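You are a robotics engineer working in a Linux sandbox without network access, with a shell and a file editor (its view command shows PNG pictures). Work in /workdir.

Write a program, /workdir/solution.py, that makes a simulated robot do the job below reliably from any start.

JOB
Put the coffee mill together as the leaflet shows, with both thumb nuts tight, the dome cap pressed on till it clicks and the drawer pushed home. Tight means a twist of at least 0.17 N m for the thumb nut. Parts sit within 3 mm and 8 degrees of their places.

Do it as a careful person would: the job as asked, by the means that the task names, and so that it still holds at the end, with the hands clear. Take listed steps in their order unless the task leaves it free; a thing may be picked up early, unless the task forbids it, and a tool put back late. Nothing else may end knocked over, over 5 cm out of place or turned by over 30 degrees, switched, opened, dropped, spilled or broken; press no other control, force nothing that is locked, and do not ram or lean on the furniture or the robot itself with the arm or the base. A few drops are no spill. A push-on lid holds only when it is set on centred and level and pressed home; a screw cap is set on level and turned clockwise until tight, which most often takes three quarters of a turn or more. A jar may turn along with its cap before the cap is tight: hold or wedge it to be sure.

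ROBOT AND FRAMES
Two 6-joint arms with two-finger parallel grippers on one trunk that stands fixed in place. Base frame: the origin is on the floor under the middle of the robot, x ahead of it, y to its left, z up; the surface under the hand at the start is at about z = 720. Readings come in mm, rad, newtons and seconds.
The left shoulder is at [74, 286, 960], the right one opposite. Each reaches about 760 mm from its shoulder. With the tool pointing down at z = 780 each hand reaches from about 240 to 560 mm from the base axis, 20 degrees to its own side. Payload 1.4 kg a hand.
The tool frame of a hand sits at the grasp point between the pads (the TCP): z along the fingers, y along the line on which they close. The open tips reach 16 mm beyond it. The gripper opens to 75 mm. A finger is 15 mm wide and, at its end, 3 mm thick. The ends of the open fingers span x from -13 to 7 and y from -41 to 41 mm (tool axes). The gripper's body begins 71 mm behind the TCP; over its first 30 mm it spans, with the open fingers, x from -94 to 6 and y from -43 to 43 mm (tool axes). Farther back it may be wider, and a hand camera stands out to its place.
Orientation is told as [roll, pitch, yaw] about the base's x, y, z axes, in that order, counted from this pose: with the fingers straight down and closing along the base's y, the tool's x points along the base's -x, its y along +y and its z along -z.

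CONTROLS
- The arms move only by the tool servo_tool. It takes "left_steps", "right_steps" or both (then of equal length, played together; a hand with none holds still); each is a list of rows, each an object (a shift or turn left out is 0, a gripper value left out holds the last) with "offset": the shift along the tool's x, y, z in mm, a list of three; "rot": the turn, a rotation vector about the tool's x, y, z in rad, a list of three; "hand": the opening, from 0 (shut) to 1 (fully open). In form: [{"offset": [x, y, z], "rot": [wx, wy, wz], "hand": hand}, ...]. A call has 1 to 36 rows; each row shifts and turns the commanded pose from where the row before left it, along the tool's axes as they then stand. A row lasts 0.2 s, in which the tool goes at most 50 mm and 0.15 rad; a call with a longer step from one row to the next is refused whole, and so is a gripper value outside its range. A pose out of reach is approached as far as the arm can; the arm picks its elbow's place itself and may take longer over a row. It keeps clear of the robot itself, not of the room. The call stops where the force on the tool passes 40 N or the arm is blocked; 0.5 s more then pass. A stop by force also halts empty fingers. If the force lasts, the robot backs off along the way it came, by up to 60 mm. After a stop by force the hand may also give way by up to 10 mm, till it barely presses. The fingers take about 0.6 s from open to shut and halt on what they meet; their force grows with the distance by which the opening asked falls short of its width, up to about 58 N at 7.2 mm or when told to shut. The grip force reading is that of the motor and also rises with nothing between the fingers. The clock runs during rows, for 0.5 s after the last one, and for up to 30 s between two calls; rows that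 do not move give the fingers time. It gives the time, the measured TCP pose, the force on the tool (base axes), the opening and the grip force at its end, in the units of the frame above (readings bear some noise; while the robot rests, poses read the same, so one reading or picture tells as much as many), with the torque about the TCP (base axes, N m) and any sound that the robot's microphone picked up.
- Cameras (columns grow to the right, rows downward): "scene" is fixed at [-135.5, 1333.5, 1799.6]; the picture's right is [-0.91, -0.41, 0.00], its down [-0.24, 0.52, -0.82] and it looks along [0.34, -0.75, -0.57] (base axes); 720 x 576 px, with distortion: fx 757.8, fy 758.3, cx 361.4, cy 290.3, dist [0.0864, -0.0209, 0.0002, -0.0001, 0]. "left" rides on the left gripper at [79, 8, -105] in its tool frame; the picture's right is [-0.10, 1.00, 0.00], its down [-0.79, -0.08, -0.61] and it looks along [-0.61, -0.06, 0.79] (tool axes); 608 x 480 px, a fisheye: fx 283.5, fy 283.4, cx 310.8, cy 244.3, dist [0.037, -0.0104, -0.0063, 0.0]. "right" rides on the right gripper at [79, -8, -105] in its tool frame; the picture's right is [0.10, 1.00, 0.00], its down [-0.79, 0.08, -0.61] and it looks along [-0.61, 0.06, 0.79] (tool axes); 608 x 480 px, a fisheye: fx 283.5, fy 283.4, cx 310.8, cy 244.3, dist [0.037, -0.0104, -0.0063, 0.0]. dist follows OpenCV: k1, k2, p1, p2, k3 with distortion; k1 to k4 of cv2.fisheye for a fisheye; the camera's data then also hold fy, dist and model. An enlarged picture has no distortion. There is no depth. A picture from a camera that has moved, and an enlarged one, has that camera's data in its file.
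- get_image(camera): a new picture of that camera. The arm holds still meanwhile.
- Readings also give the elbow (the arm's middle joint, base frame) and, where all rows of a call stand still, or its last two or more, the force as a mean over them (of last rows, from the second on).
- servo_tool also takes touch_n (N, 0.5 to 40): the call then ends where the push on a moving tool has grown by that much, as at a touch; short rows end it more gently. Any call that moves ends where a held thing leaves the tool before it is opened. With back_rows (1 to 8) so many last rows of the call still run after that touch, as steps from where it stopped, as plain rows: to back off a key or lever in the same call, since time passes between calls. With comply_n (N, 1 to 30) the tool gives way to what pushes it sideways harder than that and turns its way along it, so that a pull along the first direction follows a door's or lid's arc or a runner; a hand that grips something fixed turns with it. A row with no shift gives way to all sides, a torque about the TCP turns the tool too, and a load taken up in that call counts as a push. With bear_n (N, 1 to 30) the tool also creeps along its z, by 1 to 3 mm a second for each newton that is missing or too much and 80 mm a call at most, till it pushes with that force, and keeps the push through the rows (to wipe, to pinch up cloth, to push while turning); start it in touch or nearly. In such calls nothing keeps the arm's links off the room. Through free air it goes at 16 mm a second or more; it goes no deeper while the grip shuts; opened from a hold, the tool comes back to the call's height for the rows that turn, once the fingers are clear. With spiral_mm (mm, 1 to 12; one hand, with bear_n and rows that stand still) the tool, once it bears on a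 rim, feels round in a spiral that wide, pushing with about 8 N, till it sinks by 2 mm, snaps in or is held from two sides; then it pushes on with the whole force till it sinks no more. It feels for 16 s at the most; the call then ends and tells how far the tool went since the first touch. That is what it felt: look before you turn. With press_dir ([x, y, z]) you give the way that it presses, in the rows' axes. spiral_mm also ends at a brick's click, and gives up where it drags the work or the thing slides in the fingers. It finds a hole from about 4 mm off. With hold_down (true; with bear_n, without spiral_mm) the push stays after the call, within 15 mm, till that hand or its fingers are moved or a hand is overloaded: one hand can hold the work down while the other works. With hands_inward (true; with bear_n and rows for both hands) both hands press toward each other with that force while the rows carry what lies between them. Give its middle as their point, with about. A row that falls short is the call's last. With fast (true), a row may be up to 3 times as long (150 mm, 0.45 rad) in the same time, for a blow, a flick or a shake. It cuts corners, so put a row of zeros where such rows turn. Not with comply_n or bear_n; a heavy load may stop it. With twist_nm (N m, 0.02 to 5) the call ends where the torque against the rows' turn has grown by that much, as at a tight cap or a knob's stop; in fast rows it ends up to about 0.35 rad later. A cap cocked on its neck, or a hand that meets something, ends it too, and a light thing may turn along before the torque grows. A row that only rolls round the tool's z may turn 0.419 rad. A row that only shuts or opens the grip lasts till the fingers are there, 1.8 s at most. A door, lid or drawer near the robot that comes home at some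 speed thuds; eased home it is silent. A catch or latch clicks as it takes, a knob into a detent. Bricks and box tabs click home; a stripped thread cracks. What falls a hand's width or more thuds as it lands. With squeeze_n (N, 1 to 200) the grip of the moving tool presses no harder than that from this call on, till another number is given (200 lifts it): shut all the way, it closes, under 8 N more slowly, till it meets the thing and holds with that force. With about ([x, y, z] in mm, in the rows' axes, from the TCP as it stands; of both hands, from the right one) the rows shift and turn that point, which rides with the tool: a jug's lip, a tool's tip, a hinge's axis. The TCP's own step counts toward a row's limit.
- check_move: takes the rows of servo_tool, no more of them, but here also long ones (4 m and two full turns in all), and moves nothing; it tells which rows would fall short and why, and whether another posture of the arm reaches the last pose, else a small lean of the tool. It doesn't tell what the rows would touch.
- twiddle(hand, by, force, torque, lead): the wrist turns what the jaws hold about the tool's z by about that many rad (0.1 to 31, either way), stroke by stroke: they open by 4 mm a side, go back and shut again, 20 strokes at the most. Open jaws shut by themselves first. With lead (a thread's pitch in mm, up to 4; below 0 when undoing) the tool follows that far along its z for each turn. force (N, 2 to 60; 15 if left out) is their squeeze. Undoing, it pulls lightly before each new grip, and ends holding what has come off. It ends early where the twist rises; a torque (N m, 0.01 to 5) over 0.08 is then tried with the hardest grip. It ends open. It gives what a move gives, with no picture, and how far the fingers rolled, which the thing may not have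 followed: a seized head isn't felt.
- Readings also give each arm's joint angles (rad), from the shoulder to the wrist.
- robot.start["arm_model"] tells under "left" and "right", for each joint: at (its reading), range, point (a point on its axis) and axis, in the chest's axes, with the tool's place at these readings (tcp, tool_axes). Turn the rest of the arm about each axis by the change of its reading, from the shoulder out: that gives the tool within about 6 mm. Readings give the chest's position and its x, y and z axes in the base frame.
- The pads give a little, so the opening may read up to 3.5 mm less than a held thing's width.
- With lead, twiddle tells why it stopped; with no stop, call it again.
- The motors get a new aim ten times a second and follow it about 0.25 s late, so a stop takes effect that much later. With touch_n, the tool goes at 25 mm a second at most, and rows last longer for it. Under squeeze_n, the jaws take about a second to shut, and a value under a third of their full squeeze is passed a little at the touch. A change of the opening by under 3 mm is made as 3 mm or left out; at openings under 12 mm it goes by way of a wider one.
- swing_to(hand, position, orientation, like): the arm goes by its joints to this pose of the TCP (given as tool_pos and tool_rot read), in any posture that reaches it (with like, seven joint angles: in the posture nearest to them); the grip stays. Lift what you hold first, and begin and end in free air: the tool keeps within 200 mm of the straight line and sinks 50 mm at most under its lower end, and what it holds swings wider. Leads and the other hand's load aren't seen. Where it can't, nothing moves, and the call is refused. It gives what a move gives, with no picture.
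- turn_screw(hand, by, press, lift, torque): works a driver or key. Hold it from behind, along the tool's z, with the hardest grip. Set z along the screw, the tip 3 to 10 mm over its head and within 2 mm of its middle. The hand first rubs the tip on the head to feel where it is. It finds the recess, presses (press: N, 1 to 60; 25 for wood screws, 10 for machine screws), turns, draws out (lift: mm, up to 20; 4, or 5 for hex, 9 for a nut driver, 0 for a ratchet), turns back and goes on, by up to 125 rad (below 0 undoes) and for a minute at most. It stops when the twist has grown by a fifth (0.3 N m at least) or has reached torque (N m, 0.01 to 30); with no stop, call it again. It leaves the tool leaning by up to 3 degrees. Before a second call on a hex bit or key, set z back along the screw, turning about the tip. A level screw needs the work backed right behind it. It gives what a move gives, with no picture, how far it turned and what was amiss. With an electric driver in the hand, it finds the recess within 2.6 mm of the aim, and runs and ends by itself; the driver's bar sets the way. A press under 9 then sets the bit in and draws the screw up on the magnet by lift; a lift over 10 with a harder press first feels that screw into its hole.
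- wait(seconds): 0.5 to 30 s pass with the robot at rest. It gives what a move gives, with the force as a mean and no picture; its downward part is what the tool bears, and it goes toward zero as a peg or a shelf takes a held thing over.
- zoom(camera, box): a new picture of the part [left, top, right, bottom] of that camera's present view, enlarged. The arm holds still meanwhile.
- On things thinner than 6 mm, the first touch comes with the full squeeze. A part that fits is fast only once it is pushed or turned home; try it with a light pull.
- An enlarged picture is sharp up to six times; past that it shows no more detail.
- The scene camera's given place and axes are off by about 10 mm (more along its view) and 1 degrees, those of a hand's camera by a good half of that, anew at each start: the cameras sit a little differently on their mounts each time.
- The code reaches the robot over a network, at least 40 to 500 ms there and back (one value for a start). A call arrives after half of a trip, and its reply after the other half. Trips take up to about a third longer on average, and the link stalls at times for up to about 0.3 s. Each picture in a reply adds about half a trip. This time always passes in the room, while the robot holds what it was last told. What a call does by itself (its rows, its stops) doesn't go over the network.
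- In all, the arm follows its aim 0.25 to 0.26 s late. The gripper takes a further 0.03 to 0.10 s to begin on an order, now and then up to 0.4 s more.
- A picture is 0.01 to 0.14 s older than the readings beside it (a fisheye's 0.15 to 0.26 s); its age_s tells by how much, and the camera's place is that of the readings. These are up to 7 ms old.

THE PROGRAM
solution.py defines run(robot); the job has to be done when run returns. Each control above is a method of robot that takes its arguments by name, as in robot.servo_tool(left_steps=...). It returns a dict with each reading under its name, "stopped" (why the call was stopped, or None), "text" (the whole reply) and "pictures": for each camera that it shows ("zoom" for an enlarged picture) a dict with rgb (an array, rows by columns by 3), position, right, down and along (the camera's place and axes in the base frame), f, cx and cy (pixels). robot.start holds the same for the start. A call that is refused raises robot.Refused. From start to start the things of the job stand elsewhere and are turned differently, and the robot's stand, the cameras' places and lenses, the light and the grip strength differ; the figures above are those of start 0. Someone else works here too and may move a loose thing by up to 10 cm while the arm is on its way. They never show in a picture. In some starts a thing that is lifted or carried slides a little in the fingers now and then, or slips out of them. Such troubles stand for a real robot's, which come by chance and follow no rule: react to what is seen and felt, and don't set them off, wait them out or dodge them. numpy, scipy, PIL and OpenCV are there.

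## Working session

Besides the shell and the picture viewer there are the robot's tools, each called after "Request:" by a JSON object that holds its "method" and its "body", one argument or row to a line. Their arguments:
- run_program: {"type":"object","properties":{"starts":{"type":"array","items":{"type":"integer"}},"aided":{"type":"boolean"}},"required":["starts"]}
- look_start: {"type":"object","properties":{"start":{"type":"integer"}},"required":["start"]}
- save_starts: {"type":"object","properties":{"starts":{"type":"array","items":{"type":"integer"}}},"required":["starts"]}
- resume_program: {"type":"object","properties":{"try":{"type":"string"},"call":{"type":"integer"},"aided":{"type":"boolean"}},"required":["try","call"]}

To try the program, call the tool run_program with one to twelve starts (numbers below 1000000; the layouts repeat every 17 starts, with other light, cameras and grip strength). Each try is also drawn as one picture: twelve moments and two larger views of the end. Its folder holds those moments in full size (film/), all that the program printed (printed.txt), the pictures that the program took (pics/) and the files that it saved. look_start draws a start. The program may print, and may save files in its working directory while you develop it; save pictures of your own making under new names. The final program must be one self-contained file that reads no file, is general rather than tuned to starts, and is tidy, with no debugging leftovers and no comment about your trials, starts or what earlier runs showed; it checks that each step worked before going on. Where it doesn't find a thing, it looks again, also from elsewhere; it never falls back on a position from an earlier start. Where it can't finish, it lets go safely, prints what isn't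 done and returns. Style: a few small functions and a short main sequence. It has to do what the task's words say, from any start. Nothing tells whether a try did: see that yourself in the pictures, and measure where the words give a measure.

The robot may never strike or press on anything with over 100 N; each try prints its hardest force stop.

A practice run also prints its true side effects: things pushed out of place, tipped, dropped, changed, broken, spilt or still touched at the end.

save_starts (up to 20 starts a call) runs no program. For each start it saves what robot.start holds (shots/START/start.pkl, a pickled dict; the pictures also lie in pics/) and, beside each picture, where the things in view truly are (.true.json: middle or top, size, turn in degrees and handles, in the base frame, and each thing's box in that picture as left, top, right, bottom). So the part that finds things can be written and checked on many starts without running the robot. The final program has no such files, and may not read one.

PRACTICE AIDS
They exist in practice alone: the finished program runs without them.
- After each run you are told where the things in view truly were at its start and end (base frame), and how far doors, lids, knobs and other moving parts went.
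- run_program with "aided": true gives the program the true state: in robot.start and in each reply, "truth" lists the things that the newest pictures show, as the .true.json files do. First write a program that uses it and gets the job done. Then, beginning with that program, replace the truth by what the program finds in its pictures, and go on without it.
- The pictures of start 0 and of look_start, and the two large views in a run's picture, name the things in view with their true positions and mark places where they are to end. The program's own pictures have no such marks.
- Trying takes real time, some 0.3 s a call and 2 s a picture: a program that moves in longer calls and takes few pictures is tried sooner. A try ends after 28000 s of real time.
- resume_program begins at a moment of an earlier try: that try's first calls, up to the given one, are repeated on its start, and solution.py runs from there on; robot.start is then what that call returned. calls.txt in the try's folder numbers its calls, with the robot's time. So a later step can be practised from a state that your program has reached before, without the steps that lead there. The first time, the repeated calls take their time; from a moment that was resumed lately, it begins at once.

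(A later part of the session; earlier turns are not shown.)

```bash
cd /workdir && ls runs | tail -9 && for s in 5 7 14 6 0 2 3 8; do echo == $s; grep -E "CHECKPOINT|PRINT|END|PLAN" runs/028_start$s/log.txt | cut -c1-130 | grep -vE "_held|_in " ; done
```

```text
027_start8
028_start0
028_start14
028_start2
028_start3
028_start5
028_start6
028_start7
028_start8
== 5
CHECKPOINT cal 30 pics 14 t 53.7 cpu 5.45
CHECKPOINT found 51 pics 30 t 103.4 cpu 63.49
PLAN drawer left cost 0.77 G [18.2 40.4 33.3] tilt 23.99 w 3.6 place None
CHECKPOINT 0drawer 139 pics 52 t 242.8 cpu 68.74
PLAN bush right cost 4.66 G [ 1.2 -4.6 20.6] tilt 29.99 w 16 place None
CHECKPOINT 1bush 166 pics 60 t 281.3 cpu 73.17
PLAN burr right cost 2.43 G [-3.4  3.4 36.6] tilt 29.99 w 42 place None
CHECKPOINT 2burr 222 pics 73 t 361.2 cpu 77.25
PLAN spindle right cost 0.41 G [-4.2 -2.4 51.1] tilt 29.99 w 9.8 place None
CHECKPOINT 3spindle 255 pics 83 t 403.8 cpu 80.47
PLAN hopper right cost 3.67 G [ 5.7  3.3 57.2] tilt 41.99 w 22 place None
CHECKPOINT 4hopper 315 pics 95 t 485.4 cpu 83.46
PLAN nut right cost 2.39 G [-0.  -5.7 18.8] tilt 35.99 w 25 place None
CHECKPOINT snug516 516 pics 127 t 868.8 cpu 95.18
CHECKPOINT 5nut 543 pics 129 t 899.3 cpu 95.98
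PLAN nut right cost 1.51 G [-1.5 -5.6 19.6] tilt 23.99 w 25 place None
PRINT Trying again: the case is not where it was.
PLAN nut left cost 1.31 G [-6.2  3.6 13.7] tilt 35.99 w 25 place None
PRINT Trying again: the nut is not where it was.
PRINT Trying again: the case is not where it was.
PLAN nut left cost 2.3 G [-4.7 -4.7 14.2] tilt 41.99 w 25 place None
PRINT Trying again: the nut is not where it was.
PRINT Trying again: the case is not where it was.
PLAN nut left cost 4.56 G [-7.9 -4.6 12.7] tilt 53.99 w 25 place None
PRINT Trying again: the nut is not where it was.
PRINT Not done: nut, collar, crank, cap.
END wall 3458.47 calls 1028 pics 233 t 1867.5 cpu 146.62
== 7
CHECKPOINT cal 30 pics 14 t 49.1 cpu 5.54
CHECKPOINT found 55 pics 32 t 130.1 cpu 70.62
PLAN drawer left cost 0.77 G [ 18.2 -40.4  33.3] tilt 23.99 w 3.6 place None
CHECKPOINT 0drawer 132 pics 52 t 228.5 cpu 75.5
PLAN bush right cost 3.49 G [-3.3 -1.9 18.8] tilt 23.99 w 16 place None
CHECKPOINT 1bush 172 pics 62 t 282.6 cpu 81.19
PLAN burr right cost 2.07 G [-1.   3.6 36.8] tilt 23.99 w 42 place None
CHECKPOINT 2burr 208 pics 71 t 328.3 cpu 84.17
PLAN spindle right cost 0.06 G [-3.3 -1.9 51.3] tilt 23.99 w 9.8 place None
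CHECKPOINT 3spindle 243 pics 81 t 377.6 cpu 87.66
PLAN hopper left cost 3.61 G [-3.3  5.7 57.2] tilt 41.99 w 22 place None
CHECKPOINT 4hopper 309 pics 96 t 482.5 cpu 91.39
PLAN nut right cost 1.29 G [-3.4 -3.4 19.1] tilt 29.99 w 25 place None
CHECKPOINT snug439 439 pics 120 t 770.0 cpu 101.91
CHECKPOINT 5nut 464 pics 122 t 799.1 cpu 102.7
PLAN nut right cost 0.99 G [-1.  -3.6 19.3] tilt 23.99 w 25 place None
PRINT Trying again: the case is not where it was.
PLAN nut left cost 0.74 G [-6.6  0.  14.4] tilt 29.99 w 25 place None
PRINT Trying again: the nut is not where it was.
CHECKPOINT snug1631 1631 pics 362 t 2775.3 cpu 190.67
CHECKPOINT 6nut 1658 pics 364 t 2813.9 cpu 191.3
PLAN collar right cost 0.76 G [-1.9 -3.3 15.3] tilt 23.99 w 33 place None
CHECKPOINT 7collar 1715 pics 379 t 2901.4 cpu 198.06
PLAN crank right cost 4.07 G [71.4 -5.8 28.1] tilt 23.99 w 24 place None
CHECKPOINT 8crank 1777 pics 396 t 3004.1 cpu 204.94
PLAN cap right cost 3.77 G [-1.   3.6 22.8] tilt 23.99 w 16 place None
CHECKPOINT cap_on 1814 pics 406 t 3059.9 cpu 210.2
CHECKPOINT 9cap 1827 pics 408 t 3073.0 cpu 210.81
PRINT The coffee mill is put together.
END wall 5659.04 calls 1830 pics 408 t 3080.1 cpu 210.96
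== 14
CHECKPOINT cal 30 pics 14 t 59.9 cpu 5.08
CHECKPOINT found 51 pics 30 t 122.7 cpu 61.15
PLAN drawer left cost 4.73 G [-3.5  5.7 51.3] tilt 35.99 w 7.0 place None
CHECKPOINT 0drawer 116 pics 49 t 241.6 cpu 65.9
PLAN bush right cost 9.03 G [-0.  -5.7 20.3] tilt 35.99 w 16 place None
CHECKPOINT 1bush 170 pics 62 t 331.9 cpu 73.21
PLAN burr right cost 3.58 G [-4.7  4.7 35.7] tilt 41.99 w 42 place None
CHECKPOINT 2burr 201 pics 71 t 379.8 cpu 76.62
PLAN spindle right cost 1.79 G [-4.7 -4.7 50.2] tilt 41.99 w 9.8 place None
CHECKPOINT 3spindle 234 pics 80 t 430.6 cpu 79.56
PLAN hopper left cost 4.28 G [-3.3  5.7 57.2] tilt 41.99 w 22 place None
PRINT Trying again: the case is not where it was.
PLAN hopper left cost 4.64 G [-6.4  1.7 57.2] tilt 41.99 w 22 place None
PRINT Trying again: the case is not where it was.
PLAN hopper left cost 3.87 G [-6.6  0.  57.2] tilt 41.99 w 22 place None
PRINT Trying again: the case is not where it was.
PLAN hopper left cost 3.88 G [-6.6  0.  57.2] tilt 41.99 w 22 place None
CHECKPOINT 4hopper 458 pics 125 t 797.3 cpu 93.33
PLAN nut right cost 3.47 G [-5.4 -5.4 17.5] tilt 47.99 w 25 place None
CHECKPOINT snug680 680 pics 159 t 1237.0 cpu 106.7
CHECKPOINT 5nut 705 pics 161 t 1271.9 cpu 107.56
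PLAN nut left cost 2.13 G [-6.9  0.  18.9] tilt 29.99 w 25 place None
CHECKPOINT snug813 813 pics 182 t 1626.4 cpu 119.14
CHECKPOINT 6nut 837 pics 184 t 1666.6 cpu 119.8
PLAN collar right cost 2.6 G [-3.3 -5.7 14.2] tilt 41.99 w 33 place None
CHECKPOINT 7collar 896 pics 196 t 1769.9 cpu 125.59
PLAN crank right cost 6.07 G [-4.7  0.  17.1] tilt 17.99 w 18 place [-230.6 -142.9  -85.3]
PRINT Trying again: the hand was stopped on its way.
PLAN crank right cost 5.0 G [76.6 -6.2 26.7] tilt 35.99 w 24 place None
CHECKPOINT 8crank 1002 pics 223 t 1969.7 cpu 148.66
PLAN cap right cost 5.54 G [-3.3  5.7 21.7] tilt 41.99 w 16 place None
CHECKPOINT cap_on 1044 pics 235 t 2041.0 cpu 154.89
CHECKPOINT 9cap 1052 pics 237 t 2052.6 cpu 155.75
PRINT The coffee mill is put together.
END wall 3646.13 calls 1055 pics 237 t 2062.3 cpu 155.89
== 6
CHECKPOINT cal 30 pics 14 t 45.9 cpu 5.49
CHECKPOINT found 51 pics 29 t 106.9 cpu 53.14
PLAN drawer left cost 2.06 G [ 16.7 -40.4  35.7] tilt 17.99 w 3.6 place None
CHECKPOINT 0drawer 132 pics 51 t 185.9 cpu 57.77
PLAN bush left cost 2.0 G [ 1.9  3.3 15.3] tilt 23.99 w 16 place None
CHECKPOINT 1bush 179 pics 62 t 240.2 cpu 63.4
PLAN burr right cost 2.41 G [-4.2 -2.4 36.6] tilt 29.99 w 42 place None
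CHECKPOINT 2burr 219 pics 73 t 297.6 cpu 67.01
PLAN spindle right cost 0.42 G [-4.2 -2.4 51.1] tilt 29.99 w 9.8 place None
CHECKPOINT 3spindle 246 pics 81 t 326.4 cpu 69.86
PLAN hopper left cost 2.95 G [-4.   4.  57.8] tilt 35.99 w 22 place None
CHECKPOINT 4hopper 321 pics 96 t 407.3 cpu 73.9
PLAN nut right cost 1.77 G [-0.  -5.7 18.8] tilt 35.99 w 25 place None
CHECKPOINT snug478 478 pics 125 t 699.5 cpu 86.42
CHECKPOINT 5nut 503 pics 127 t 725.9 cpu 87.17
PLAN nut left cost 0.98 G [-1.   3.6 19.3] tilt 23.99 w 25 place None
PRINT Trying again: the case is not where it was.
PLAN nut left cost 0.4 G [-4.4 -1.2 16.2] tilt 11.99 w 25 place None
PRINT Trying again: the nut lies otherwise than it seemed.
CHECKPOINT snug784 784 pics 200 t 1366.4 cpu 120.72
CHECKPOINT 6nut 810 pics 202 t 1404.0 cpu 121.37
PLAN collar left cost 1.57 G [-1.5  5.5 14.8] tilt 35.99 w 33 place None
CHECKPOINT 7collar 868 pics 216 t 1481.4 cpu 126.78
PLAN crank right cost 4.58 G [74.7 -6.4 27.4] tilt 29.99 w 24 place None
CHECKPOINT 8crank 932 pics 231 t 1559.0 cpu 132.51
PLAN cap right cost 4.95 G [-4.   4.  22.3] tilt 35.99 w 16 place None
CHECKPOINT cap_on 962 pics 238 t 1595.6 cpu 136.89
PLAN cap left cost 3.0 G [-1.5  5.5 12.8] tilt 35.99 w 16 place None
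CHECKPOINT cap_on 1042 pics 263 t 1694.3 cpu 147.54
PRINT Trying again: the cap is not where it was.
|cap 2 0.30|cap 6 0.85PRINT Trying again: the cap is not where it was.
PRINT Trying again: the cap is not where it was.
PRINT Trying again: the cap is not where it was.
|cap 3 0.42|cap 6 0.78PRINT Not done: cap.
END wall 3551.73 calls 1091 pics 284 t 1807.3 cpu 204.07
== 0
CHECKPOINT cal 30 pics 14 t 49.8 cpu 5.33
CHECKPOINT found 49 pics 28 t 103.3 cpu 55.19
PLAN drawer left cost 1.88 G [ 16.7 -40.4  35.7] tilt 17.99 w 3.6 place None
PRINT Trying again: the drawer does not go in.
PLAN drawer left cost 0.97 G [ 16.  -40.4  35.1] tilt 23.99 w 3.6 place None
CHECKPOINT 0drawer 170 pics 57 t 269.0 cpu 62.59
PLAN bush right cost 4.36 G [ 1.  -3.6 20.8] tilt 23.99 w 16 place None
CHECKPOINT 1bush 211 pics 68 t 331.2 cpu 68.62
PLAN burr right cost 5.61 G [-7.5  7.5 33.1] tilt 59.99 w 42 place None
CHECKPOINT 2burr 242 pics 76 t 372.0 cpu 71.76
PRINT Trying again: the spindle is not where it was.
PRINT Trying again: the spindle is not where it was.
PLAN spindle left cost 7.79 G [ 0.  13.2 49.1] tilt 71.99 w 9.8 place None
CHECKPOINT 3spindle 305 pics 96 t 503.8 cpu 113.85
PLAN hopper right cost 2.94 G [ 4.9  2.8 57.8] tilt 35.99 w 22 place None
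CHECKPOINT 4hopper 380 pics 111 t 605.9 cpu 117.88
PLAN nut right cost 1.51 G [-0.  -4.8 19.1] tilt 29.99 w 25 place None
PRINT Trying again: the nut is not where it was.
PLAN nut right cost 1.52 G [-0.  -4.8 19.1] tilt 29.99 w 25 place None
CHECKPOINT snug612 612 pics 149 t 1084.1 cpu 136.76
CHECKPOINT 5nut 641 pics 151 t 1118.1 cpu 137.59
PLAN nut right cost 1.82 G [-0.  -5.7 18.8] tilt 35.99 w 25 place None
CHECKPOINT snug1538 1538 pics 288 t 2429.1 cpu 190.62
CHECKPOINT 6nut 1564 pics 290 t 2476.8 cpu 191.25
PLAN collar right cost 0.62 G [-3.4  3.4 11.1] tilt 29.99 w 33 place None
CHECKPOINT 7collar 1662 pics 318 t 2633.0 cpu 203.79
PLAN crank right cost 4.37 G [77.2 -4.2 28.1] tilt 23.99 w 24 place None
PRINT Trying again: the crank is not where it was.
PLAN crank right cost 6.45 G [-0.  -7.6 22. ] tilt 47.99 w 18 place None
CHECKPOINT 8crank 1765 pics 343 t 2788.2 cpu 214.28
PLAN cap right cost 4.7 G [-4.8  0.  22.6] tilt 29.99 w 16 place None
CHECKPOINT cap_on 1810 pics 354 t 2856.1 cpu 219.75
CHECKPOINT 9cap 1821 pics 356 t 2867.7 cpu 220.36
PRINT The coffee mill is put together.
END wall 5198.44 calls 1824 pics 356 t 2875.3 cpu 220.5
== 2
CHECKPOINT cal 30 pics 14 t 49.1 cpu 5.42
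CHECKPOINT found 48 pics 27 t 102.8 cpu 54.51
PLAN bush left cost 6.03 G [-1.1 -1.1 20.3] tilt 11.99 w 16 place [-218.  -126.   -85.3]
PLAN drawer left cost 0.76 G [ 24.7 -40.4  33.2] tilt 17.99 w 3.6 place [-254.2  121.1  -85.3]
PLAN drawer right cost 0.76 G [ 18.2 -40.4  33.3] tilt 23.99 w 3.6 place None
CHECKPOINT 0drawer 177 pics 58 t 295.0 cpu 82.33
PLAN bush left cost 1.98 G [ 2.7 -2.7 15.3] tilt 23.99 w 16 place None
CHECKPOINT 1bush 223 pics 68 t 357.7 cpu 88.05
PLAN burr right cost 2.29 G [-2.4  4.2 36.6] tilt 29.99 w 42 place None
CHECKPOINT 2burr 264 pics 80 t 405.1 cpu 91.86
PLAN spindle right cost 0.51 G [-4.2 -2.4 51.1] tilt 29.99 w 9.8 place None
CHECKPOINT 3spindle 292 pics 89 t 438.9 cpu 94.62
PLAN hopper left cost 3.6 G [-4.2  2.4 58.1] tilt 29.99 w 22 place None
CHECKPOINT 4hopper 354 pics 101 t 516.9 cpu 97.85
PLAN nut right cost 1.8 G [-5.7  0.  18.8] tilt 35.99 w 25 place None
CHECKPOINT snug521 521 pics 130 t 827.4 cpu 110.37
CHECKPOINT 5nut 542 pics 132 t 850.6 cpu 111.08
PLAN nut left cost 1.65 G [ 2.9  5.  19.6] tilt 23.99 w 25 place None
PRINT Trying again: the case is not where it was.
PRINT Trying again: the case is not where it was.
PRINT Trying again: the case is not where it was.
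PRINT Trying again: the case is not where it was.
PRINT Trying again: the case is not where it was.
PRINT Trying again: the case is not where it was.
PRINT Trying again: the case is not where it was.
PRINT Trying again: the case is not where it was.
PRINT Not done: nut, collar, crank, cap.
END wall 2376.28 calls 699 pics 170 t 1288.6 cpu 146.17
== 3
CHECKPOINT cal 30 pics 14 t 52.8 cpu 5.54
CHECKPOINT found 50 pics 29 t 109.0 cpu 53.99
PLAN drawer left cost 0.76 G [24.7 40.4 33.2] tilt 17.99 w 3.6 place [-254.8  139.9  -85.3]
PLAN drawer right cost 0.76 G [18.2 40.4 33.3] tilt 23.99 w 3.6 place None
CHECKPOINT 0drawer 155 pics 59 t 265.3 cpu 64.51
PLAN bush right cost 4.71 G [-4.  -4.  18.3] tilt 35.99 w 16 place None
CHECKPOINT 1bush 201 pics 72 t 339.2 cpu 71.44
PLAN burr right cost 2.46 G [ 4.   4.  36.3] tilt 35.99 w 42 place None
CHECKPOINT 2burr 256 pics 85 t 413.9 cpu 75.92
PLAN spindle right cost 0.97 G [-2.8  4.9 50.8] tilt 35.99 w 9.8 place None
CHECKPOINT 3spindle 286 pics 93 t 452.9 cpu 78.82
PLAN hopper right cost 4.85 G [-4.7 -4.7 57.2] tilt 41.99 w 22 place None
CHECKPOINT 4hopper 357 pics 108 t 565.7 cpu 82.72
PLAN nut right cost 2.27 G [-5.7  3.3 18.2] tilt 41.99 w 25 place None
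CHECKPOINT snug551 551 pics 141 t 923.2 cpu 95.64
CHECKPOINT 5nut 576 pics 143 t 952.0 cpu 96.27
PLAN nut right cost 1.37 G [-3.4 -3.4 19.1] tilt 29.99 w 25 place None
PRINT Trying again: the case is not where it was.
PLAN nut left cost 0.77 G [-6.4  1.7 14.4] tilt 29.99 w 25 place None
PRINT Trying again: the nut is not where it was.
PRINT Trying again: the case is not where it was.
PLAN nut left cost 1.68 G [-6.9 -1.8 13.7] tilt 35.99 w 25 place None
PRINT Trying again: the nut is not where it was.
PRINT Trying again: the case is not where it was.
PLAN nut left cost 4.07 G [-9.1  0.  12.7] tilt 53.99 w 25 place None
PRINT Trying again: the nut is not where it was.
PRINT Not done: nut, collar, crank, cap.
END wall 3518.74 calls 1017 pics 236 t 1927.1 cpu 144.07
== 8
CHECKPOINT cal 30 pics 14 t 52.3 cpu 5.69
CHECKPOINT found 50 pics 29 t 108.2 cpu 69.29
PRINT Trying again: the bush is not where it was.
PLAN drawer left cost 0.79 G [ 24.7 -40.4  33.2] tilt 17.99 w 3.6 place [-279.6  135.3  -85.3]
PLAN drawer right cost 0.75 G [ 18.2 -40.4  33.3] tilt 23.99 w 3.6 place None
CHECKPOINT 0drawer 140 pics 52 t 274.8 cpu 93.61
PRINT Trying again: the bush is not where it was.
PRINT Trying again: the bush is not where it was.
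PRINT Trying again: the bush is not where it was.
PRINT Trying again: the bush is not where it was.
PRINT Not done: bush, burr, spindle, hopper, nut, nut, collar, crank, cap.
END wall 705.28 calls 162 pics 67 t 393.5 cpu 192.66
```

```bash
cd /workdir
sed -n '/CHECKPOINT 5nut/,$p' runs/028_start5/log.txt | cut -c1-200 | head -90
```

```text
CHECKPOINT 5nut 543 pics 129 t 899.3 cpu 95.98
PLAN nut right cost 1.51 G [-1.5 -5.6 19.6] tilt 23.99 w 25 place None
|collar 12 0.01|collar 91 -0.05|cap 1 0.34|cap 86 0.37|cap 177 0.19|nut 0 0.79|nut 89 0.34|nut 180 0.40
 d117 nut 0.86 at [ -76.2 -105.5  -72.3] lean 0 yaw -3 moved [-1.  -0.2  3.   0.5 -0.4 -2.8]
 d118 nut 0.85 at [ -75.9 -107.9  -72. ] lean 0 yaw -1 moved [ 0.3 -2.4  0.3  0.1 -0.5 -0.8]
   off [-0.8  3.3 -0.8 -0.1  0.4  0.4]
 d119 nut 0.85 at [ -75.8 -107.9  -71.5] lean 0 yaw -1 moved [ 0.1  0.   0.5  0.1  0.  -0.3]
   off [-0.3  0.7 -2.3  0.2  0.1  0. ]
 d120 nut 0.86 at [ -76.1 -107.3  -71.6] lean 0 yaw -1 moved [-0.2  0.5 -0.1 -0.1 -0.1 -0.3]
   off [-0.8 -0.7 -0.6 -0.2  0.4 -0. ]
   gap 22.3
 d121 nut 0.85 at [ -76.9 -108.   -44.2] lean 0 yaw 0 moved [-0.6  0.7 -0.6  0.3  0.1  0.7]
CHECKPOINT nut_held 562 pics 134 t 926.2 cpu 100.2
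 d122 mill 0.78 [ 3.2  0.9  1.5  0.6 -0.6  0.6]
 d123 nut 0.83 at [-61.   56.9  27.5] lean 2 yaw -45 moved [ 0.2  0.3 -2.4  1.4 -1.4  0.4]
 d124 mill 0.78 [ 4.3 -1.6  1.5  0.6 -0.6  0.5]
   line up [-0.8  2.4 -1.7  0.  -0.3 -0. ]
 d125 mill 0.78 [ 3.9 -1.5  1.6  0.6 -0.5  0.4]
   line up [ 0.2 -0.1 -0.9 -0.2 -0.2 -0.1]
   sink [ 1.2 -0.4 14.2 -0.1 -0.3 -0. ] [1.5 1.3 1.5]
   sink [ 1.1 -0.4 13.9  0.2 -0.3  0. ] [-2.8 -2.   0.8]
   sink [ 1.2 -0.3 14.1  0.2 -0.4 -0. ] [0.5 0.5 3.8]
   stuck [ 1.2 -0.3 14.1  0.2 -0.4 -0. ]
   felt [ 0.2 -0.4 13.9  0.2 -0.2 -0. ] [-1.5 -0.1  0.5] bias [ 6.8 -3.2 -5.2]
   sink [ 1.6  0.  14.4  0.1 -0.3 -0. ] [4.8 2.5 1.7]
   sink [ 1.4 -0.3 13.9  0.2 -0.4  0. ] [-0.6 -0.6  2.2]
   sink [ 1.6 -0.2 14.2  0.3 -0.5 -0. ] [3.2 1.8 3.5]
 d126 mill 0.79 [ 3.7 -0.8  1.3  0.5 -0.6  0.4]
 d127 nut 0.85 at [-52.1  53.4  18.5] lean 2 yaw -45 moved [ 0.2  0.2 -0.1  0.  -0.2  0.1]
   stuck [ 2.  -0.8 14.5  0.3 -0.7  0. ]
   felt [ 0.9 -0.9 14.  -0.1 -0.  -0. ] [ 0.3 -0.3  1.6] bias [ 6.1 -2.5 -5.2]
   sink [ 1.   0.1 14.1  0.1 -0.2 -0. ] [-4.6 -3.1  0.6]
   sink [ 1.3 -0.8 14.3  0.  -0.2 -0. ] [1.7 0.9 3.2]
 d128 mill 0.79 [ 3.3 -0.6  1.2  0.5 -0.6  0.5]
 d129 nut 0.85 at [-52.4  53.2  18.4] lean 1 yaw -45 moved [-0.   0.  -0.  -0.   0.1  0.3]
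   stuck [ 1.8 -0.9 14.4  0.  -0.1  0. ]
   felt [ 0.5 -0.2 14.2 -0.1  0.  -0. ] [-1.3 -0.7  2.4] bias [ 5.7 -2.4 -5.2]
   sink [ 0.4  0.8 14.3 -0.1  0.   0. ] [-6.4 -3.5  1.7]
   sink [ 1.2 -0.3 14.5 -0.  -0.1 -0. ] [2.5 1.3 2.9]
 d130 mill 0.79 [ 3.2 -0.1  1.2  0.6 -0.5  0.5]
 d131 nut 0.85 at [-52.8  53.4  18.3] lean 1 yaw -45 moved [ 0.   0.  -0.  -0.   0.   0.3]
   stuck [ 1.4 -0.7 14.3 -0.1 -0.1  0. ]
   felt [-0.6  0.2  6.9 -0.1  0.5 -0. ] [2.  0.4 1. ] bias [ 6.  -2.6 -5.2]
 d132 mill 0.78 [ 3.6  0.8  1.4  0.5 -0.5  0.5]
 d133 nut 0.86 at [-55.3  53.9  11. ] lean 0 yaw -45 moved [-0.6  0.9 -0.4 -0.8  0.2 -0.2]
  miss [-1.1 -0.3  7.  -0.5  0.4 -0. ]
CHECKPOINT nut_in 601 pics 146 t 997.5 cpu 103.97
stroke left tilt 59.99 -100.01 30.0
 d134 mill 0.78 [ 3.3  1.7  1.7  0.5 -0.5  1.4]
 d135 nut 0.93 at [-54.9  54.7  10. ] lean 0 yaw -46 moved [-0.8  0.9 -0.7  0.2 -0.2 -0.4]
   h [-0.8  0.6  6.  -0.2  0.2 -0. ]
 d136 mill 0.75 [ 2.7  1.4  1.3  0.4 -0.3  0.9]
 d137 nut 0.90 at [-54.7  54.8   9.8] lean 1 yaw -45 moved [ 0.2  0.3 -0.5  0.2 -0.3  0.1]
   h [-0.6  0.6  5.8  0.1 -0.4 -0. ]
0 [ 0.3 -0.   0.5] gap 22.7 off [ 0.4 -0.2 -2.6  0.5  0.2  0.3] M 0.04 F [-9.4  1.1  1. ] grip 14.4
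1 [ 1.9 -0.2  0.1] gap 22.5 off [-0.1 -2.9 -2.6  0.5 -0.6  0.1] M 0.02 F [-6.2  0.8  0.2] grip 18.3
2 [1.  1.  0.5] gap 22.5 off [ 0.  -2.2 -1.9  0.4 -0.3  0.1] M 0.05 F [-7.9  0.9  1.5] grip 16.8
3 [ 0.1  0.  -0.4] gap 22.5 off [ 0.3 -0.2 -3.2  0.7 -0.2  0.2] M 0.09 F [-9.5  1.   0.5] grip 17.0
4 [0.5 0.5 1.3] gap 22.5 off [ 0.3 -0.8 -2.3  0.7 -0.2  0.1] M 0.11 F [-10.3   0.9   1. ] grip 16.9
5 [-0.7 -1.9 -0.8] gap 22.7 off [ 0.5  1.1 -3.4  1.  -0.   0.4] M 0.05 F [-9.2  1.2  1.2] grip 14.9
 d138 mill 0.75 [ 1.8  0.6  0.6  0.4 -0.2  1. ]
 d139 nut 0.93 at [-55.3  54.5   7.4] lean 1 yaw -45 moved [-1.6 -1.2 -0.6 -0.   0.1  0.3]
   h [-1.1  0.4  3.4  0.  -0.3 -0. ]
6 [ 1.  -1.3  1.3] gap 22.5 off [ 1.   1.  -1.5  1.6 -0.7  0.4] M 0.09 F [-9.5  2.6  0.9] grip 14.2
7 [-0.1 -1.2  0.6] gap 22.5 off [ 1.1  2.4 -3.6  0.5  0.1  0.5] M 0.06 F [-9.7  3.   3.1] grip 14.1
   #636 left servo_tool F[1.3 0.4 0.9] M[-0.07, 0.1, 0.02] gap 20.7 :: stopped in row 20 (left hand): the held thing left the tool; the commanded pose is now the measured one
8 [-17.6   0.4  -8.9] gap 20.7 off [ 11.2  18.7 -10.9  -1.8   0.6   5.7] M 0.02 F [1.3 0.4 0.9] grip 0.5
 d140 mill 0.80 [10.8  2.5  1.6  0.3 -0.2 -3.3]
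 d141 nut 0.92 at [-55.9  54.2   6.7] lean 1 yaw -41 moved [12.5  5.7  1.  -0.1 -0.1 -0. ]
   h [-1.8  0.   2.7  0.1 -0.5  0. ]
9 [-0.6  0.4 -1.7] gap 22.5 off [ -7.7   6.3 -16.3   1.8   1.2   0.6] M 0.06 F [-0.4  0.   0.3] grip 16.8
10 [ 1.1 -0.2  0.2] gap 22.5 off [ -8.5   2.3 -14.3   1.7   1.4   0.5] M 0.02 F [-2.2  0.4 -0.6] grip 21.0
11 [-16.1   1.3  -5.7] gap 22.5 off [ 35.1  29.  -10.4  -1.1  -3.3   8.4] M 0.04 F [-6.8  6.6  0.9] grip 17.2
 d142 mill 0.47 [28.  15.9  0.8  0.8 -0.5 -2.1]
PRINT Trying again: the case is not where it was.
 d143 mill 0.74 [ 32.9  15.4  -0.2   0.7   0.1 -18.9]
PLAN nut left cost 1.31 G [-6.2  3.6 13.7] tilt 35.99 w 25 place None
 d144 nut 0.45 at [-89.   25.9  -0.8] lean 8 yaw -27 moved [-0.9  9.  -7.6 -8.  -1.5 -1.4]
PRINT Trying again: the nut is not where it was.
 d145 mill 0.74 [ 33.   14.1   0.3   0.4  -0.  -19.1]
|nut 0 0.84|nut 96 0.39stroke left tilt 59.99 -65.0 50.0
 d146 mill 0.75 [ 31.3  15.2   0.2   0.4  -0.6 -18.4]
 d147 nut 0.88 at [-55.5  53.9   5.8] lean 1 yaw -46 moved [-3.6  0.5 -0.3  0.  -0.4 -0.4]
   h [-1.3 -0.3  1.8  0.1  0.1  0. ]
 d148 mill 0.69 [ 32.2  15.7  -0.4   0.5   0.6 -18.2]
 d149 nut 0.86 at [-56.3  53.9   5.3] lean 1 yaw -47 moved [ 0.1  0.6 -0.   0.   0.2 -0.6]
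   h [-2.1 -0.2  1.3  0.1 -1.  -0. ]
0 [ 0.1  0.3 -1.4] gap 22.5 off [ 0.2  0.8 -2.9  0.8  0.   0.1] M 0.02 F [-2.2  1.4  3.8] grip 15.3
1 [18.   3.1  6.1] gap 20.9 off [29.9 -6.   3.7 -5.9 -7.1  3.3] M 0.08 F [-9.   0.8  1.3] grip 0.1
 d150 mill 0.70 [ 36.2  18.3   0.3   0.5  -0.8 -19. ]
```

```bash
cd /workdir && sed -n '/CHECKPOINT 4hopper/,/CHECKPOINT 5nut/p' runs/028_start5/log.txt | cut -c1-190 | head -150
```

```text
CHECKPOINT 4hopper 315 pics 95 t 485.4 cpu 83.46
PLAN nut right cost 2.39 G [-0.  -5.7 18.8] tilt 35.99 w 25 place None
|nut 1 0.75|nut 88 0.18|nut 179 0.27|collar 4 0.20|collar 82 0.01|cap 5 0.23|cap 91 0.38|cap 167 0.19
 d83 nut 0.90 at [-186.3 -194.2  -83.2] lean 1 yaw -1 moved [-2.9 -0.4  1.4  0.6  0.6  1.7]
 d84 nut 0.89 at [-187.  -193.4  -82.9] lean 1 yaw -3 moved [-0.8  0.8  0.2 -0.1  0.1  0.2]
   off [ 1.2 -1.   1.   0.  -0.   0. ]
   gap 23.8
 d85 nut 0.85 at [-188.7 -193.4  -55.8] lean 2 yaw -3 moved [1.  0.9 0.4 0.6 0.8 0.4]
CHECKPOINT nut_held 326 pics 98 t 504.9 cpu 86.07
 d86 mill 0.78 [ 0.8  0.7  0.2  0.9 -0.4 -0. ]
 d87 nut 0.87 at [ 57.  -56.4  33.1] lean 1 yaw -45 moved [-0.  -0.1 -0.  -0.2  0.1  0. ]
 d88 mill 0.77 [ 1.1 -0.5  0.5  0.8 -0.3 -0. ]
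   line up [ 0.3  0.3 -0.1  0.1 -0.2  0.1]
   sink [ 0.9  0.7 18.5  0.1 -0.4 -0. ] [ 2.2  1.4 -0.3]
   sink [ 0.6 -0.2 15.4  0.1 -0.4 -0. ] [5.3 1.4 0.3]
   sink [ 1.1 -0.6 15.8  0.1 -0.4 -0. ] [ 8.9  1.9 -0.2]
   stuck [ 1.1 -0.6 15.8  0.1 -0.4 -0. ]
   felt [-3.7 -0.7 14.5 -0.3  0.9 -0. ] [3.  1.1 1.6] bias [1.2 1.5 6.6]
   sink [ 1.9  1.  15.4  0.3 -0.5 -0. ] [0.7 0.3 0.5]
   sink [ 2.7  1.6 14.3  0.4 -0.8 -0. ] [-3.7 -1.5 -0.9]
   sink [ 3.6  1.7 15.1  0.5 -1.2  0. ] [5.3 2.1 0.8]
 d89 mill 0.77 [ 1.3 -0.4  1.   0.9 -0.5 -0.1]
 d90 nut 0.87 at [ 57.6 -52.7  18.6] lean 2 yaw -45 moved [-0.  -0.2  0.1 -0.2 -0.4 -0.1]
   stuck [ 3.5  1.4 14.6  0.2 -1.5 -0. ]
   felt [-1.4 -0.   6.  -0.1  0.5 -0. ] [-0.6  0.3 -0.5] bias [2.  1.4 6.6]
 d91 mill 0.78 [ 0.9  0.2  1.4  0.9 -0.4 -0.2]
 d92 nut 0.85 at [ 53.5 -54.9  10.8] lean 1 yaw -45 moved [-0.2 -0.8  1.1 -1.3 -0.3  0.3]
  miss [-0.6 -0.7  6.8 -1.  -0.2 -0. ]
CHECKPOINT nut_in 353 pics 105 t 550.5 cpu 88.61
stroke right tilt 59.99 35.0 75.01
 d93 mill 0.68 [ 1.4  0.1  0.6  0.4 -0.2 -0. ]
 d94 nut 0.93 at [ 53.7 -56.1  10.1] lean 1 yaw -47 moved [ 0.9 -1.2 -1.1  0.7  0.4 -1.6]
   h [-0.4 -2.   6.1  0.1 -0.1 -0. ]
 d95 mill 0.66 [ 0.9 -1.3  0.2  0.7 -0.1 -0.4]
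 d96 nut 0.92 at [ 54.1 -54.9  10.1] lean 1 yaw -46 moved [-0.5 -0.4 -0.8  0.3 -0.1 -1.3]
   h [-0.1 -0.7  6.1  0.2 -0.2  0. ]
0 [ 1.9 -0.7 -0.5] gap 22.7 off [-1.2  1.3  0.1  0.   0.5  1. ] M 0.11 F [5.7 0.1 0. ] grip 15.2
1 [-0.7  0.1 -0.6] gap 22.7 off [-2.5  0.8  0.3  0.3  0.4  1. ] M 0.11 F [ 0.9 -0.6  3.6] grip 13.8
2 [-1.6  0.5 -0.5] gap 22.5 off [-0.9  0.9  0.6  0.3 -0.3  1.4] M 0.09 F [ 1.5 -0.1  1.9] grip 17.1
3 [-1.3  0.5  0.3] gap 22.3 off [-0.8  0.9  1.1  0.2  0.1  1.2] M 0.1 F [-0.6 -1.5  2.7] grip 20.8
4 [-0.4  0.5  0.3] gap 22.7 off [-1.1  0.7  0.2  0.2  0.4  1.3] M 0.06 F [-0.5 -0.5  2.8] grip 17.2
5 [-0.7  0.3  1. ] gap 22.5 off [-0.7  1.   1.7  0.5  0.   1.4] M 0.12 F [ 0.7 -1.   3.8] grip 18.7
 d97 mill 0.66 [ 0.7 -1.  -0.3  0.6 -0.3 -0.6]
 d98 nut 0.86 at [ 54.3 -54.6   9.3] lean 1 yaw -41 moved [-0.1  0.4 -0.3 -0.1 -0.3  3.2]
   h [ 0.1 -0.5  5.3  0.1 -0.3 -0. ]
6 [-0.6 -0.9  0.3] gap 22.3 off [-1.7  0.5  1.4  0.4  0.5  1.2] M 0.11 F [ 1.7 -0.7  3.6] grip 18.5
7 [-1.1  1.3  0.1] gap 22.7 off [0.1 0.9 0.4 0.2 0.2 1.1] M 0.06 F [2.1 0.2 2. ] grip 17.9
8 [-0.  -0.1 -0.4] gap 22.5 off [-1.1  0.6  0.8  0.2  0.   1.4] M 0.09 F [ 1.4 -1.1  3.6] grip 20.4
9 [-1.   0.  -0.2] gap 22.5 off [-1.  -0.1  0.4  0.3  0.3  1.2] M 0.09 F [-4.2 -1.1  5. ] grip 15.3
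10 [-0.5 -0.8  0.5] gap 22.5 off [-0.9 -0.8  1.9  0.5  0.3  1.2] M 0.05 F [5.1 1.4 0.9] grip 19.3
11 [-0.4  0.   0.4] gap 22.5 off [-0.7  1.4  1.6  0.3  0.1  1.2] M 0.13 F [4.2 1.  1.6] grip 16.5
 d99 mill 0.65 [ 0.8 -0.7  0.4  0.7 -0.3 -0.3]
 d100 nut 0.91 at [ 54.2 -54.7   8.5] lean 1 yaw -48 moved [ 0.2  0.5  0.7  0.1  0.1 -3. ]
   h [ 0.  -0.5  4.5  0.1 -0.2  0. ]
12 [-0.7 -0.2  0.9] gap 22.3 off [-0.9  0.7  1.   0.3  0.3  0.9] M 0.11 F [ 0.9 -0.3  2.8] grip 18.6
13 [-0.5 -0.3  0.3] gap 22.7 off [-0.7  1.3  1.2  0.2 -0.1  1. ] M 0.1 F [6.2 1.1 1. ] grip 17.2
14 [-0.8  1.3  1.2] gap 22.7 off [ 0.3  1.1  1.4  0.5 -0.1  1.1] M 0.1 F [-2.8 -1.9  3.1] grip 17.2
15 [-0.1 -0.7  1.1] gap 22.5 off [-0.8  0.1  1.1  0.4  0.3  1.1] M 0.12 F [-0.3 -0.9  3.3] grip 16.9
16 [-1.4  1.   0.4] gap 22.5 off [ 0.4  1.7  1.1  0.3 -0.3  1.4] M 0.1 F [-2.3 -0.9  2.3] grip 21.1
17 [-0.9 -0.7  0.1] gap 22.5 off [-0.7  0.6  0.8  0.3  0.2  1.1] M 0.11 F [ 2.3 -0.3  3.4] grip 20.9
 d101 mill 0.66 [ 1.3 -0.5  0.6  0.8 -0.3 -0.3]
 d102 nut 0.88 at [ 54.  -54.9   7.9] lean 1 yaw -47 moved [ 0.4  0.   0.   0.  -0.  -1.8]
   h [-0.1 -0.7  3.9  0.  -0.3 -0. ]
18 [0.2 0.6 0.1] gap 22.7 off [ 0.4  0.8  0.4  0.5 -0.4  1.2] M 0.09 F [3.5 0.  1.6] grip 21.2
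19 [-0.1  0.4  1. ] gap 22.7 off [0.4 0.2 0.7 0.6 0.  1.1] M 0.08 F [-0.1 -1.8  4.2] grip 20.4
20 [-0.1  0.2  0.4] gap 22.7 off [-0.6  1.3 -0.4  0.4 -0.4  1.3] M 0.09 F [-5.5 -1.6  3.2] grip 21.5
21 [-0.9 -0.4 -0.1] gap 22.5 off [-1.1 -0.4  0.4  0.5  0.2  1.3] M 0.08 F [-0.9 -1.6  5.7] grip 18.0
22 [-1.3 -0.8 -0.2] gap 22.7 off [-1.   0.6  0.6  0.4  0.2  1.5] M 0.09 F [-1.1 -1.7  3.7] grip 17.1
23 [-0.2  0.7  0.9] gap 22.7 off [ 0.3  1.4  0.1  0.2 -0.1  1.3] M 0.08 F [-2.8  0.4  4. ] grip 20.7
 d103 mill 0.67 [ 1.3 -0.9  0.   0.8 -0.2 -0.3]
 d104 nut 0.90 at [ 54.  -54.8   7. ] lean 1 yaw -47 moved [-0.  -0.4 -0.9 -0.3  0.2 -2. ]
   h [-0.1 -0.6  3.  -0.4 -0.2  0. ]
24 [-0.8  0.3  1.3] gap 22.7 off [-0.5  1.4  0.7  0.4 -0.2  1.2] M 0.11 F [1.  0.1 5.3] grip 21.2
25 [-1.2  1.1 -0.4] gap 22.9 off [-0.6  1.7 -0.2  0.3 -0.2  1.2] M 0.1 F [ 0.3 -1.1  4.6] grip 19.2
26 [-0.6 -0.8  0.4] gap 22.5 off [-1.8  0.7  1.4  0.5  0.2  1.5] M 0.15 F [-2.4 -1.3  3. ] grip 18.4
27 [-0.2 -0.4  0.4] gap 22.3 off [-0.9  1.1  1.4  0.5 -0.   1.2] M 0.1 F [ 3.  -0.3  2.9] grip 18.3
28 [-0.6  0.2  0.9] gap 22.5 off [-0.6  1.1  1.   0.5  0.   1.3] M 0.14 F [-1.2 -1.3  4. ] grip 14.7
29 [-1.1 -0.8 -0.2] gap 22.5 off [-1.3  0.7  0.1  0.1  0.5  1.3] M 0.11 F [-0.5 -1.7  3.3] grip 18.7
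 d105 mill 0.67 [ 1.6 -0.6 -0.3  0.4 -0.1 -0.1]
 d106 nut 0.86 at [ 54.  -54.7   6.3] lean 1 yaw -47 moved [ 0.4  0.6  0.1  0.4  0.1 -2.2]
   h [-0.2 -0.6  2.3  0.5 -0.3  0. ]
30 [-0.2 -0.1  0.4] gap 22.7 off [-0.6  1.1  1.2  0.5  0.1  1.1] M 0.09 F [ 1.2 -0.6  3.2] grip 17.0
31 [-0.4  1.5  0.5] gap 22.7 off [ 0.4  0.9  0.7  0.5 -0.2  1.1] M 0.1 F [1.2 0.2 2.4] grip 17.1
32 [-0.2  0.  -0.5] gap 23.2 off [-0.5  1.3 -0.9  0.1  0.3  0.9] M 0.09 F [-4.4 -2.2  4.2] grip 22.7
33 [-0.4  0.4  1.2] gap 23.6 off [ 0.3  0.1 -0.3  0.4 -0.3  0.9] M 0.11 F [0.8 0.1 4.2] grip 24.8
34 [-1.1  0.4  0.9] gap 23.9 off [-0.6  1.1  2.   0.2 -0.1  1.1] M 0.14 F [-0.4 -1.   4.3] grip 29.7
35 [-1.3 -0.1  0.2] gap 23.9 off [-0.6  0.9  0.7  0.2 -0.1  1.4] M 0.15 F [ 0.7 -0.1  3.8] grip 29.4
 d107 mill 0.69 [ 2.   0.3 -0.8 -1.5 -0.2 -0.5]
 d108 nut 0.85 at [ 54.1 -54.7   5.3] lean 1 yaw -45 moved [ 0.2  0.8  1.1 -0.4 -0.1 -0.3]
   h [-0.  -0.5  1.3  2.  -0.2  0. ]
36 [2.5 0.7 4.9] gap 22.3 off [-0.8 -0.4  4.3  0.4  0.9  0.5] M 0.1 F [ 0.6 -1.1  4.6] grip 18.1
37 [-1.5 -0.8 -3.8] gap 22.7 off [-0.8 -0.9 -3.8  0.6  0.1  0.6] M 0.1 F [4.3 1.  1.1] grip 19.0
38 [ 3.  -1.1  4.8] gap 22.5 off [0.2 0.7 0.7 0.9 0.4 0.4] M 0.13 F [5.4 1.2 1.4] grip 15.8
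39 [ 1.2 -0.2  1.9] gap 22.5 off [0.4 0.6 2.2 1.  0.3 0.9] M 0.07 F [ 0.  -1.3  4. ] grip 16.2
40 [1.8 0.7 2.5] gap 22.5 off [ 1.3  1.   2.4  1.  -0.1  0.9] M 0.07 F [0.8 0.  3.6] grip 20.8
41 [ 0.6 -0.3  1.3] gap 22.7 off [-0.1  0.5  0.1  0.8  0.4  0.8] M 0.11 F [-0.3 -1.5  3.5] grip 16.4
 d109 mill 0.67 [ 1.6  0.3 -0.3  0.  -0.1 -0.1]
 d110 nut 0.88 at [ 54.  -54.9   4.9] lean 1 yaw -47 moved [-0.1 -0.  -0.7  0.1  0.1 -1.8]
   h [-0.2 -0.8  0.9  0.5 -0.3 -0. ]
42 [-0.2  0.2 -0.1] gap 22.7 off [ 0.1 -0.   0.1  0.2  0.1  1.2] M 0.01 F [-0.5 -0.8  2.9] grip 17.0
43 [-1.  -0.2  0.2] gap 22.7 off [-0.1 -0.2  1.1  0.5  0.1  1.1] M 0.08 F [4.4 1.2 1.1] grip 17.0
44 [ 0.4 -0.4  0.9] gap 22.7 off [ 0.5  0.9  1.   0.5 -0.1  1. ] M 0.11 F [-0.6 -1.4  5.7] grip 21.4
45 [-0.3 -0.   0.6] gap 22.9 off [-0.   0.2 -0.3  0.1 -0.1  1.1] M 0.1 F [4.1 1.3 2.4] grip 17.6
46 [-1.  -0.  -4.9] gap 22.9 off [-1.2 -0.1 -3.3  0.1  0.8  0.8] M 0.11 F [4.3 0.2 0.2] grip 22.3
47 [ 1.3 -0.   2.5] gap 22.3 off [-0.8 -0.1  2.7  0.8  0.3  1.1] M 0.1 F [-0.7 -2.3  5.7] grip 18.7
 d111 mill 0.67 [0.7 0.4 0.2 0.5 0.1 0.2]
 d112 nut 0.85 at [ 53.7 -55.    4.2] lean 1 yaw -46 moved [-0.9  0.2 -0.1 -0.1  0.1 -1.2]
   h [-0.4 -0.9  0.2  0.1 -0.4 -0. ]
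48 [-0.9 -0.8 -1.9] gap 22.7 off [-0.1 -0.1 -0.8  0.3  0.2  0.8] M 0.07 F [-1.  -0.1  2.3] grip 17.2
49 [-0.1 -0.   0.9] gap 23.9 off [ 1.5  0.7 -0.1  0.2 -1.   1.6] M 0.11 F [1.5 1.  1.6] grip 30.7
50 [-0.3  1.6  1.2] gap 23.9 off [-0.1 -0.2  2.3  0.1 -0.4  1.4] M 0.14 F [-2.8 -2.1  4.3] grip 29.7
51 [ 0.1 -0.4  0.9] gap 23.9 off [ 0.7  0.2  3.   0.1 -0.2  1.3] M 0.18 F [ 1.  -1.3  3.4] grip 26.4
52 [-0.8 -0.8  0.5] gap 23.9 off [ 2.1  1.3  1.6  0.1 -0.6  1.6] M 0.17 F [ 1.3 -0.9  1.6] grip 31.0
53 [-0.8  0.1 -0.3] gap 23.9 off [ 1.4  1.1  1.1 -0.1 -0.7  1. ] M 0.25 F [5.9 0.1 0.5] grip 27.1
 d113 mill 0.67 [ 2.3 -0.4 -0.2  0.3 -0.1 -0.1]
 d114 nut 0.90 at [ 53.8 -55.3   3.9] lean 0 yaw -49 moved [ 1.4 -1.4 -0.2 -0.1  0.1 -3.5]
   h [-0.4 -1.2 -0.1  0.  -0.2 -0. ]
54 [0.5 0.  1.3] gap 23.9 off [ 0.7  1.4  2.6  0.3 -0.1  2.1] M 0.19 F [ 1.6 -0.2  2.2] grip 26.7
55 [ 0.3  0.  -0.4] gap 23.9 off [-2.7 -0.3 -0.8  0.3  0.8  1.8] M 0.19 F [-2.  -1.8  4.4] grip 28.8
56 [ 0.1 -0.2  0. ] gap 23.9 off [-1.5  0.7  1.4  0.5  0.1  2.2] M 0.2 F [-0.5 -0.9  4.3] grip 28.2
57 [-0.1 -0.8  0.9] gap 23.9 off [-0.2  1.2  0.8  0.3 -0.4  1.9] M 0.21 F [-1.3 -0.6  1.3] grip 26.8
CHECKPOINT snug516 516 pics 127 t 868.8 cpu 95.18
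   final 40 22.9 37.3 -0.07
      2.01 [-0.8  0.7  2.4  1.   0.7 -1.7] -0.06
      4.01 [-1.3  1.1  1.8  1.   0.3 -3.1] -0.01
      6.02 [-1.4  1.6  2.1  0.9  0.1 -4.4] 0.08
      8.02 [-1.3  2.3  2.3  1.   0.1 -6.3] 0.12
      10.03 [-1.4  2.7  2.1  0.7  0.  -8.1] 0.22
      12.03 [-1.6  3.   2.3  0.7 -0.2 -9.9] 0.27
   final 200 22.9 51.2 -0.11
      2.01 [-0.9  1.   2.2  0.8  0.7 -1.2] -0.06
      4.01 [-1.1  1.5  2.2  1.   0.4 -2.8] 0.1
      6.02 [-1.5  1.8  2.2  1.1  0.1 -4.3] 0.08
      8.02 [-1.4  1.6  2.3  0.8 -0.4 -6.1] 0.11
      10.03 [-1.3  2.4  2.5  0.8 -0.6 -7.8] 0.2
      12.03 [-1.6  2.4  2.2  0.7 -0.4 -9.4] 0.26
 d115 mill 0.63 [ 3.3  1.1  1.4  0.7 -0.5 -0.3]
 d116 nut 0.91 at [ 55.1 -55.3   5.3] lean 1 yaw -44 moved [ 2.1  1.3  3.1  0.1 -0.8  0.9]
   h [ 0.9 -1.1  1.3 -0.2 -0.6  0. ]
CHECKPOINT 5nut 543 pics 129 t 899.3 cpu 95.98
```

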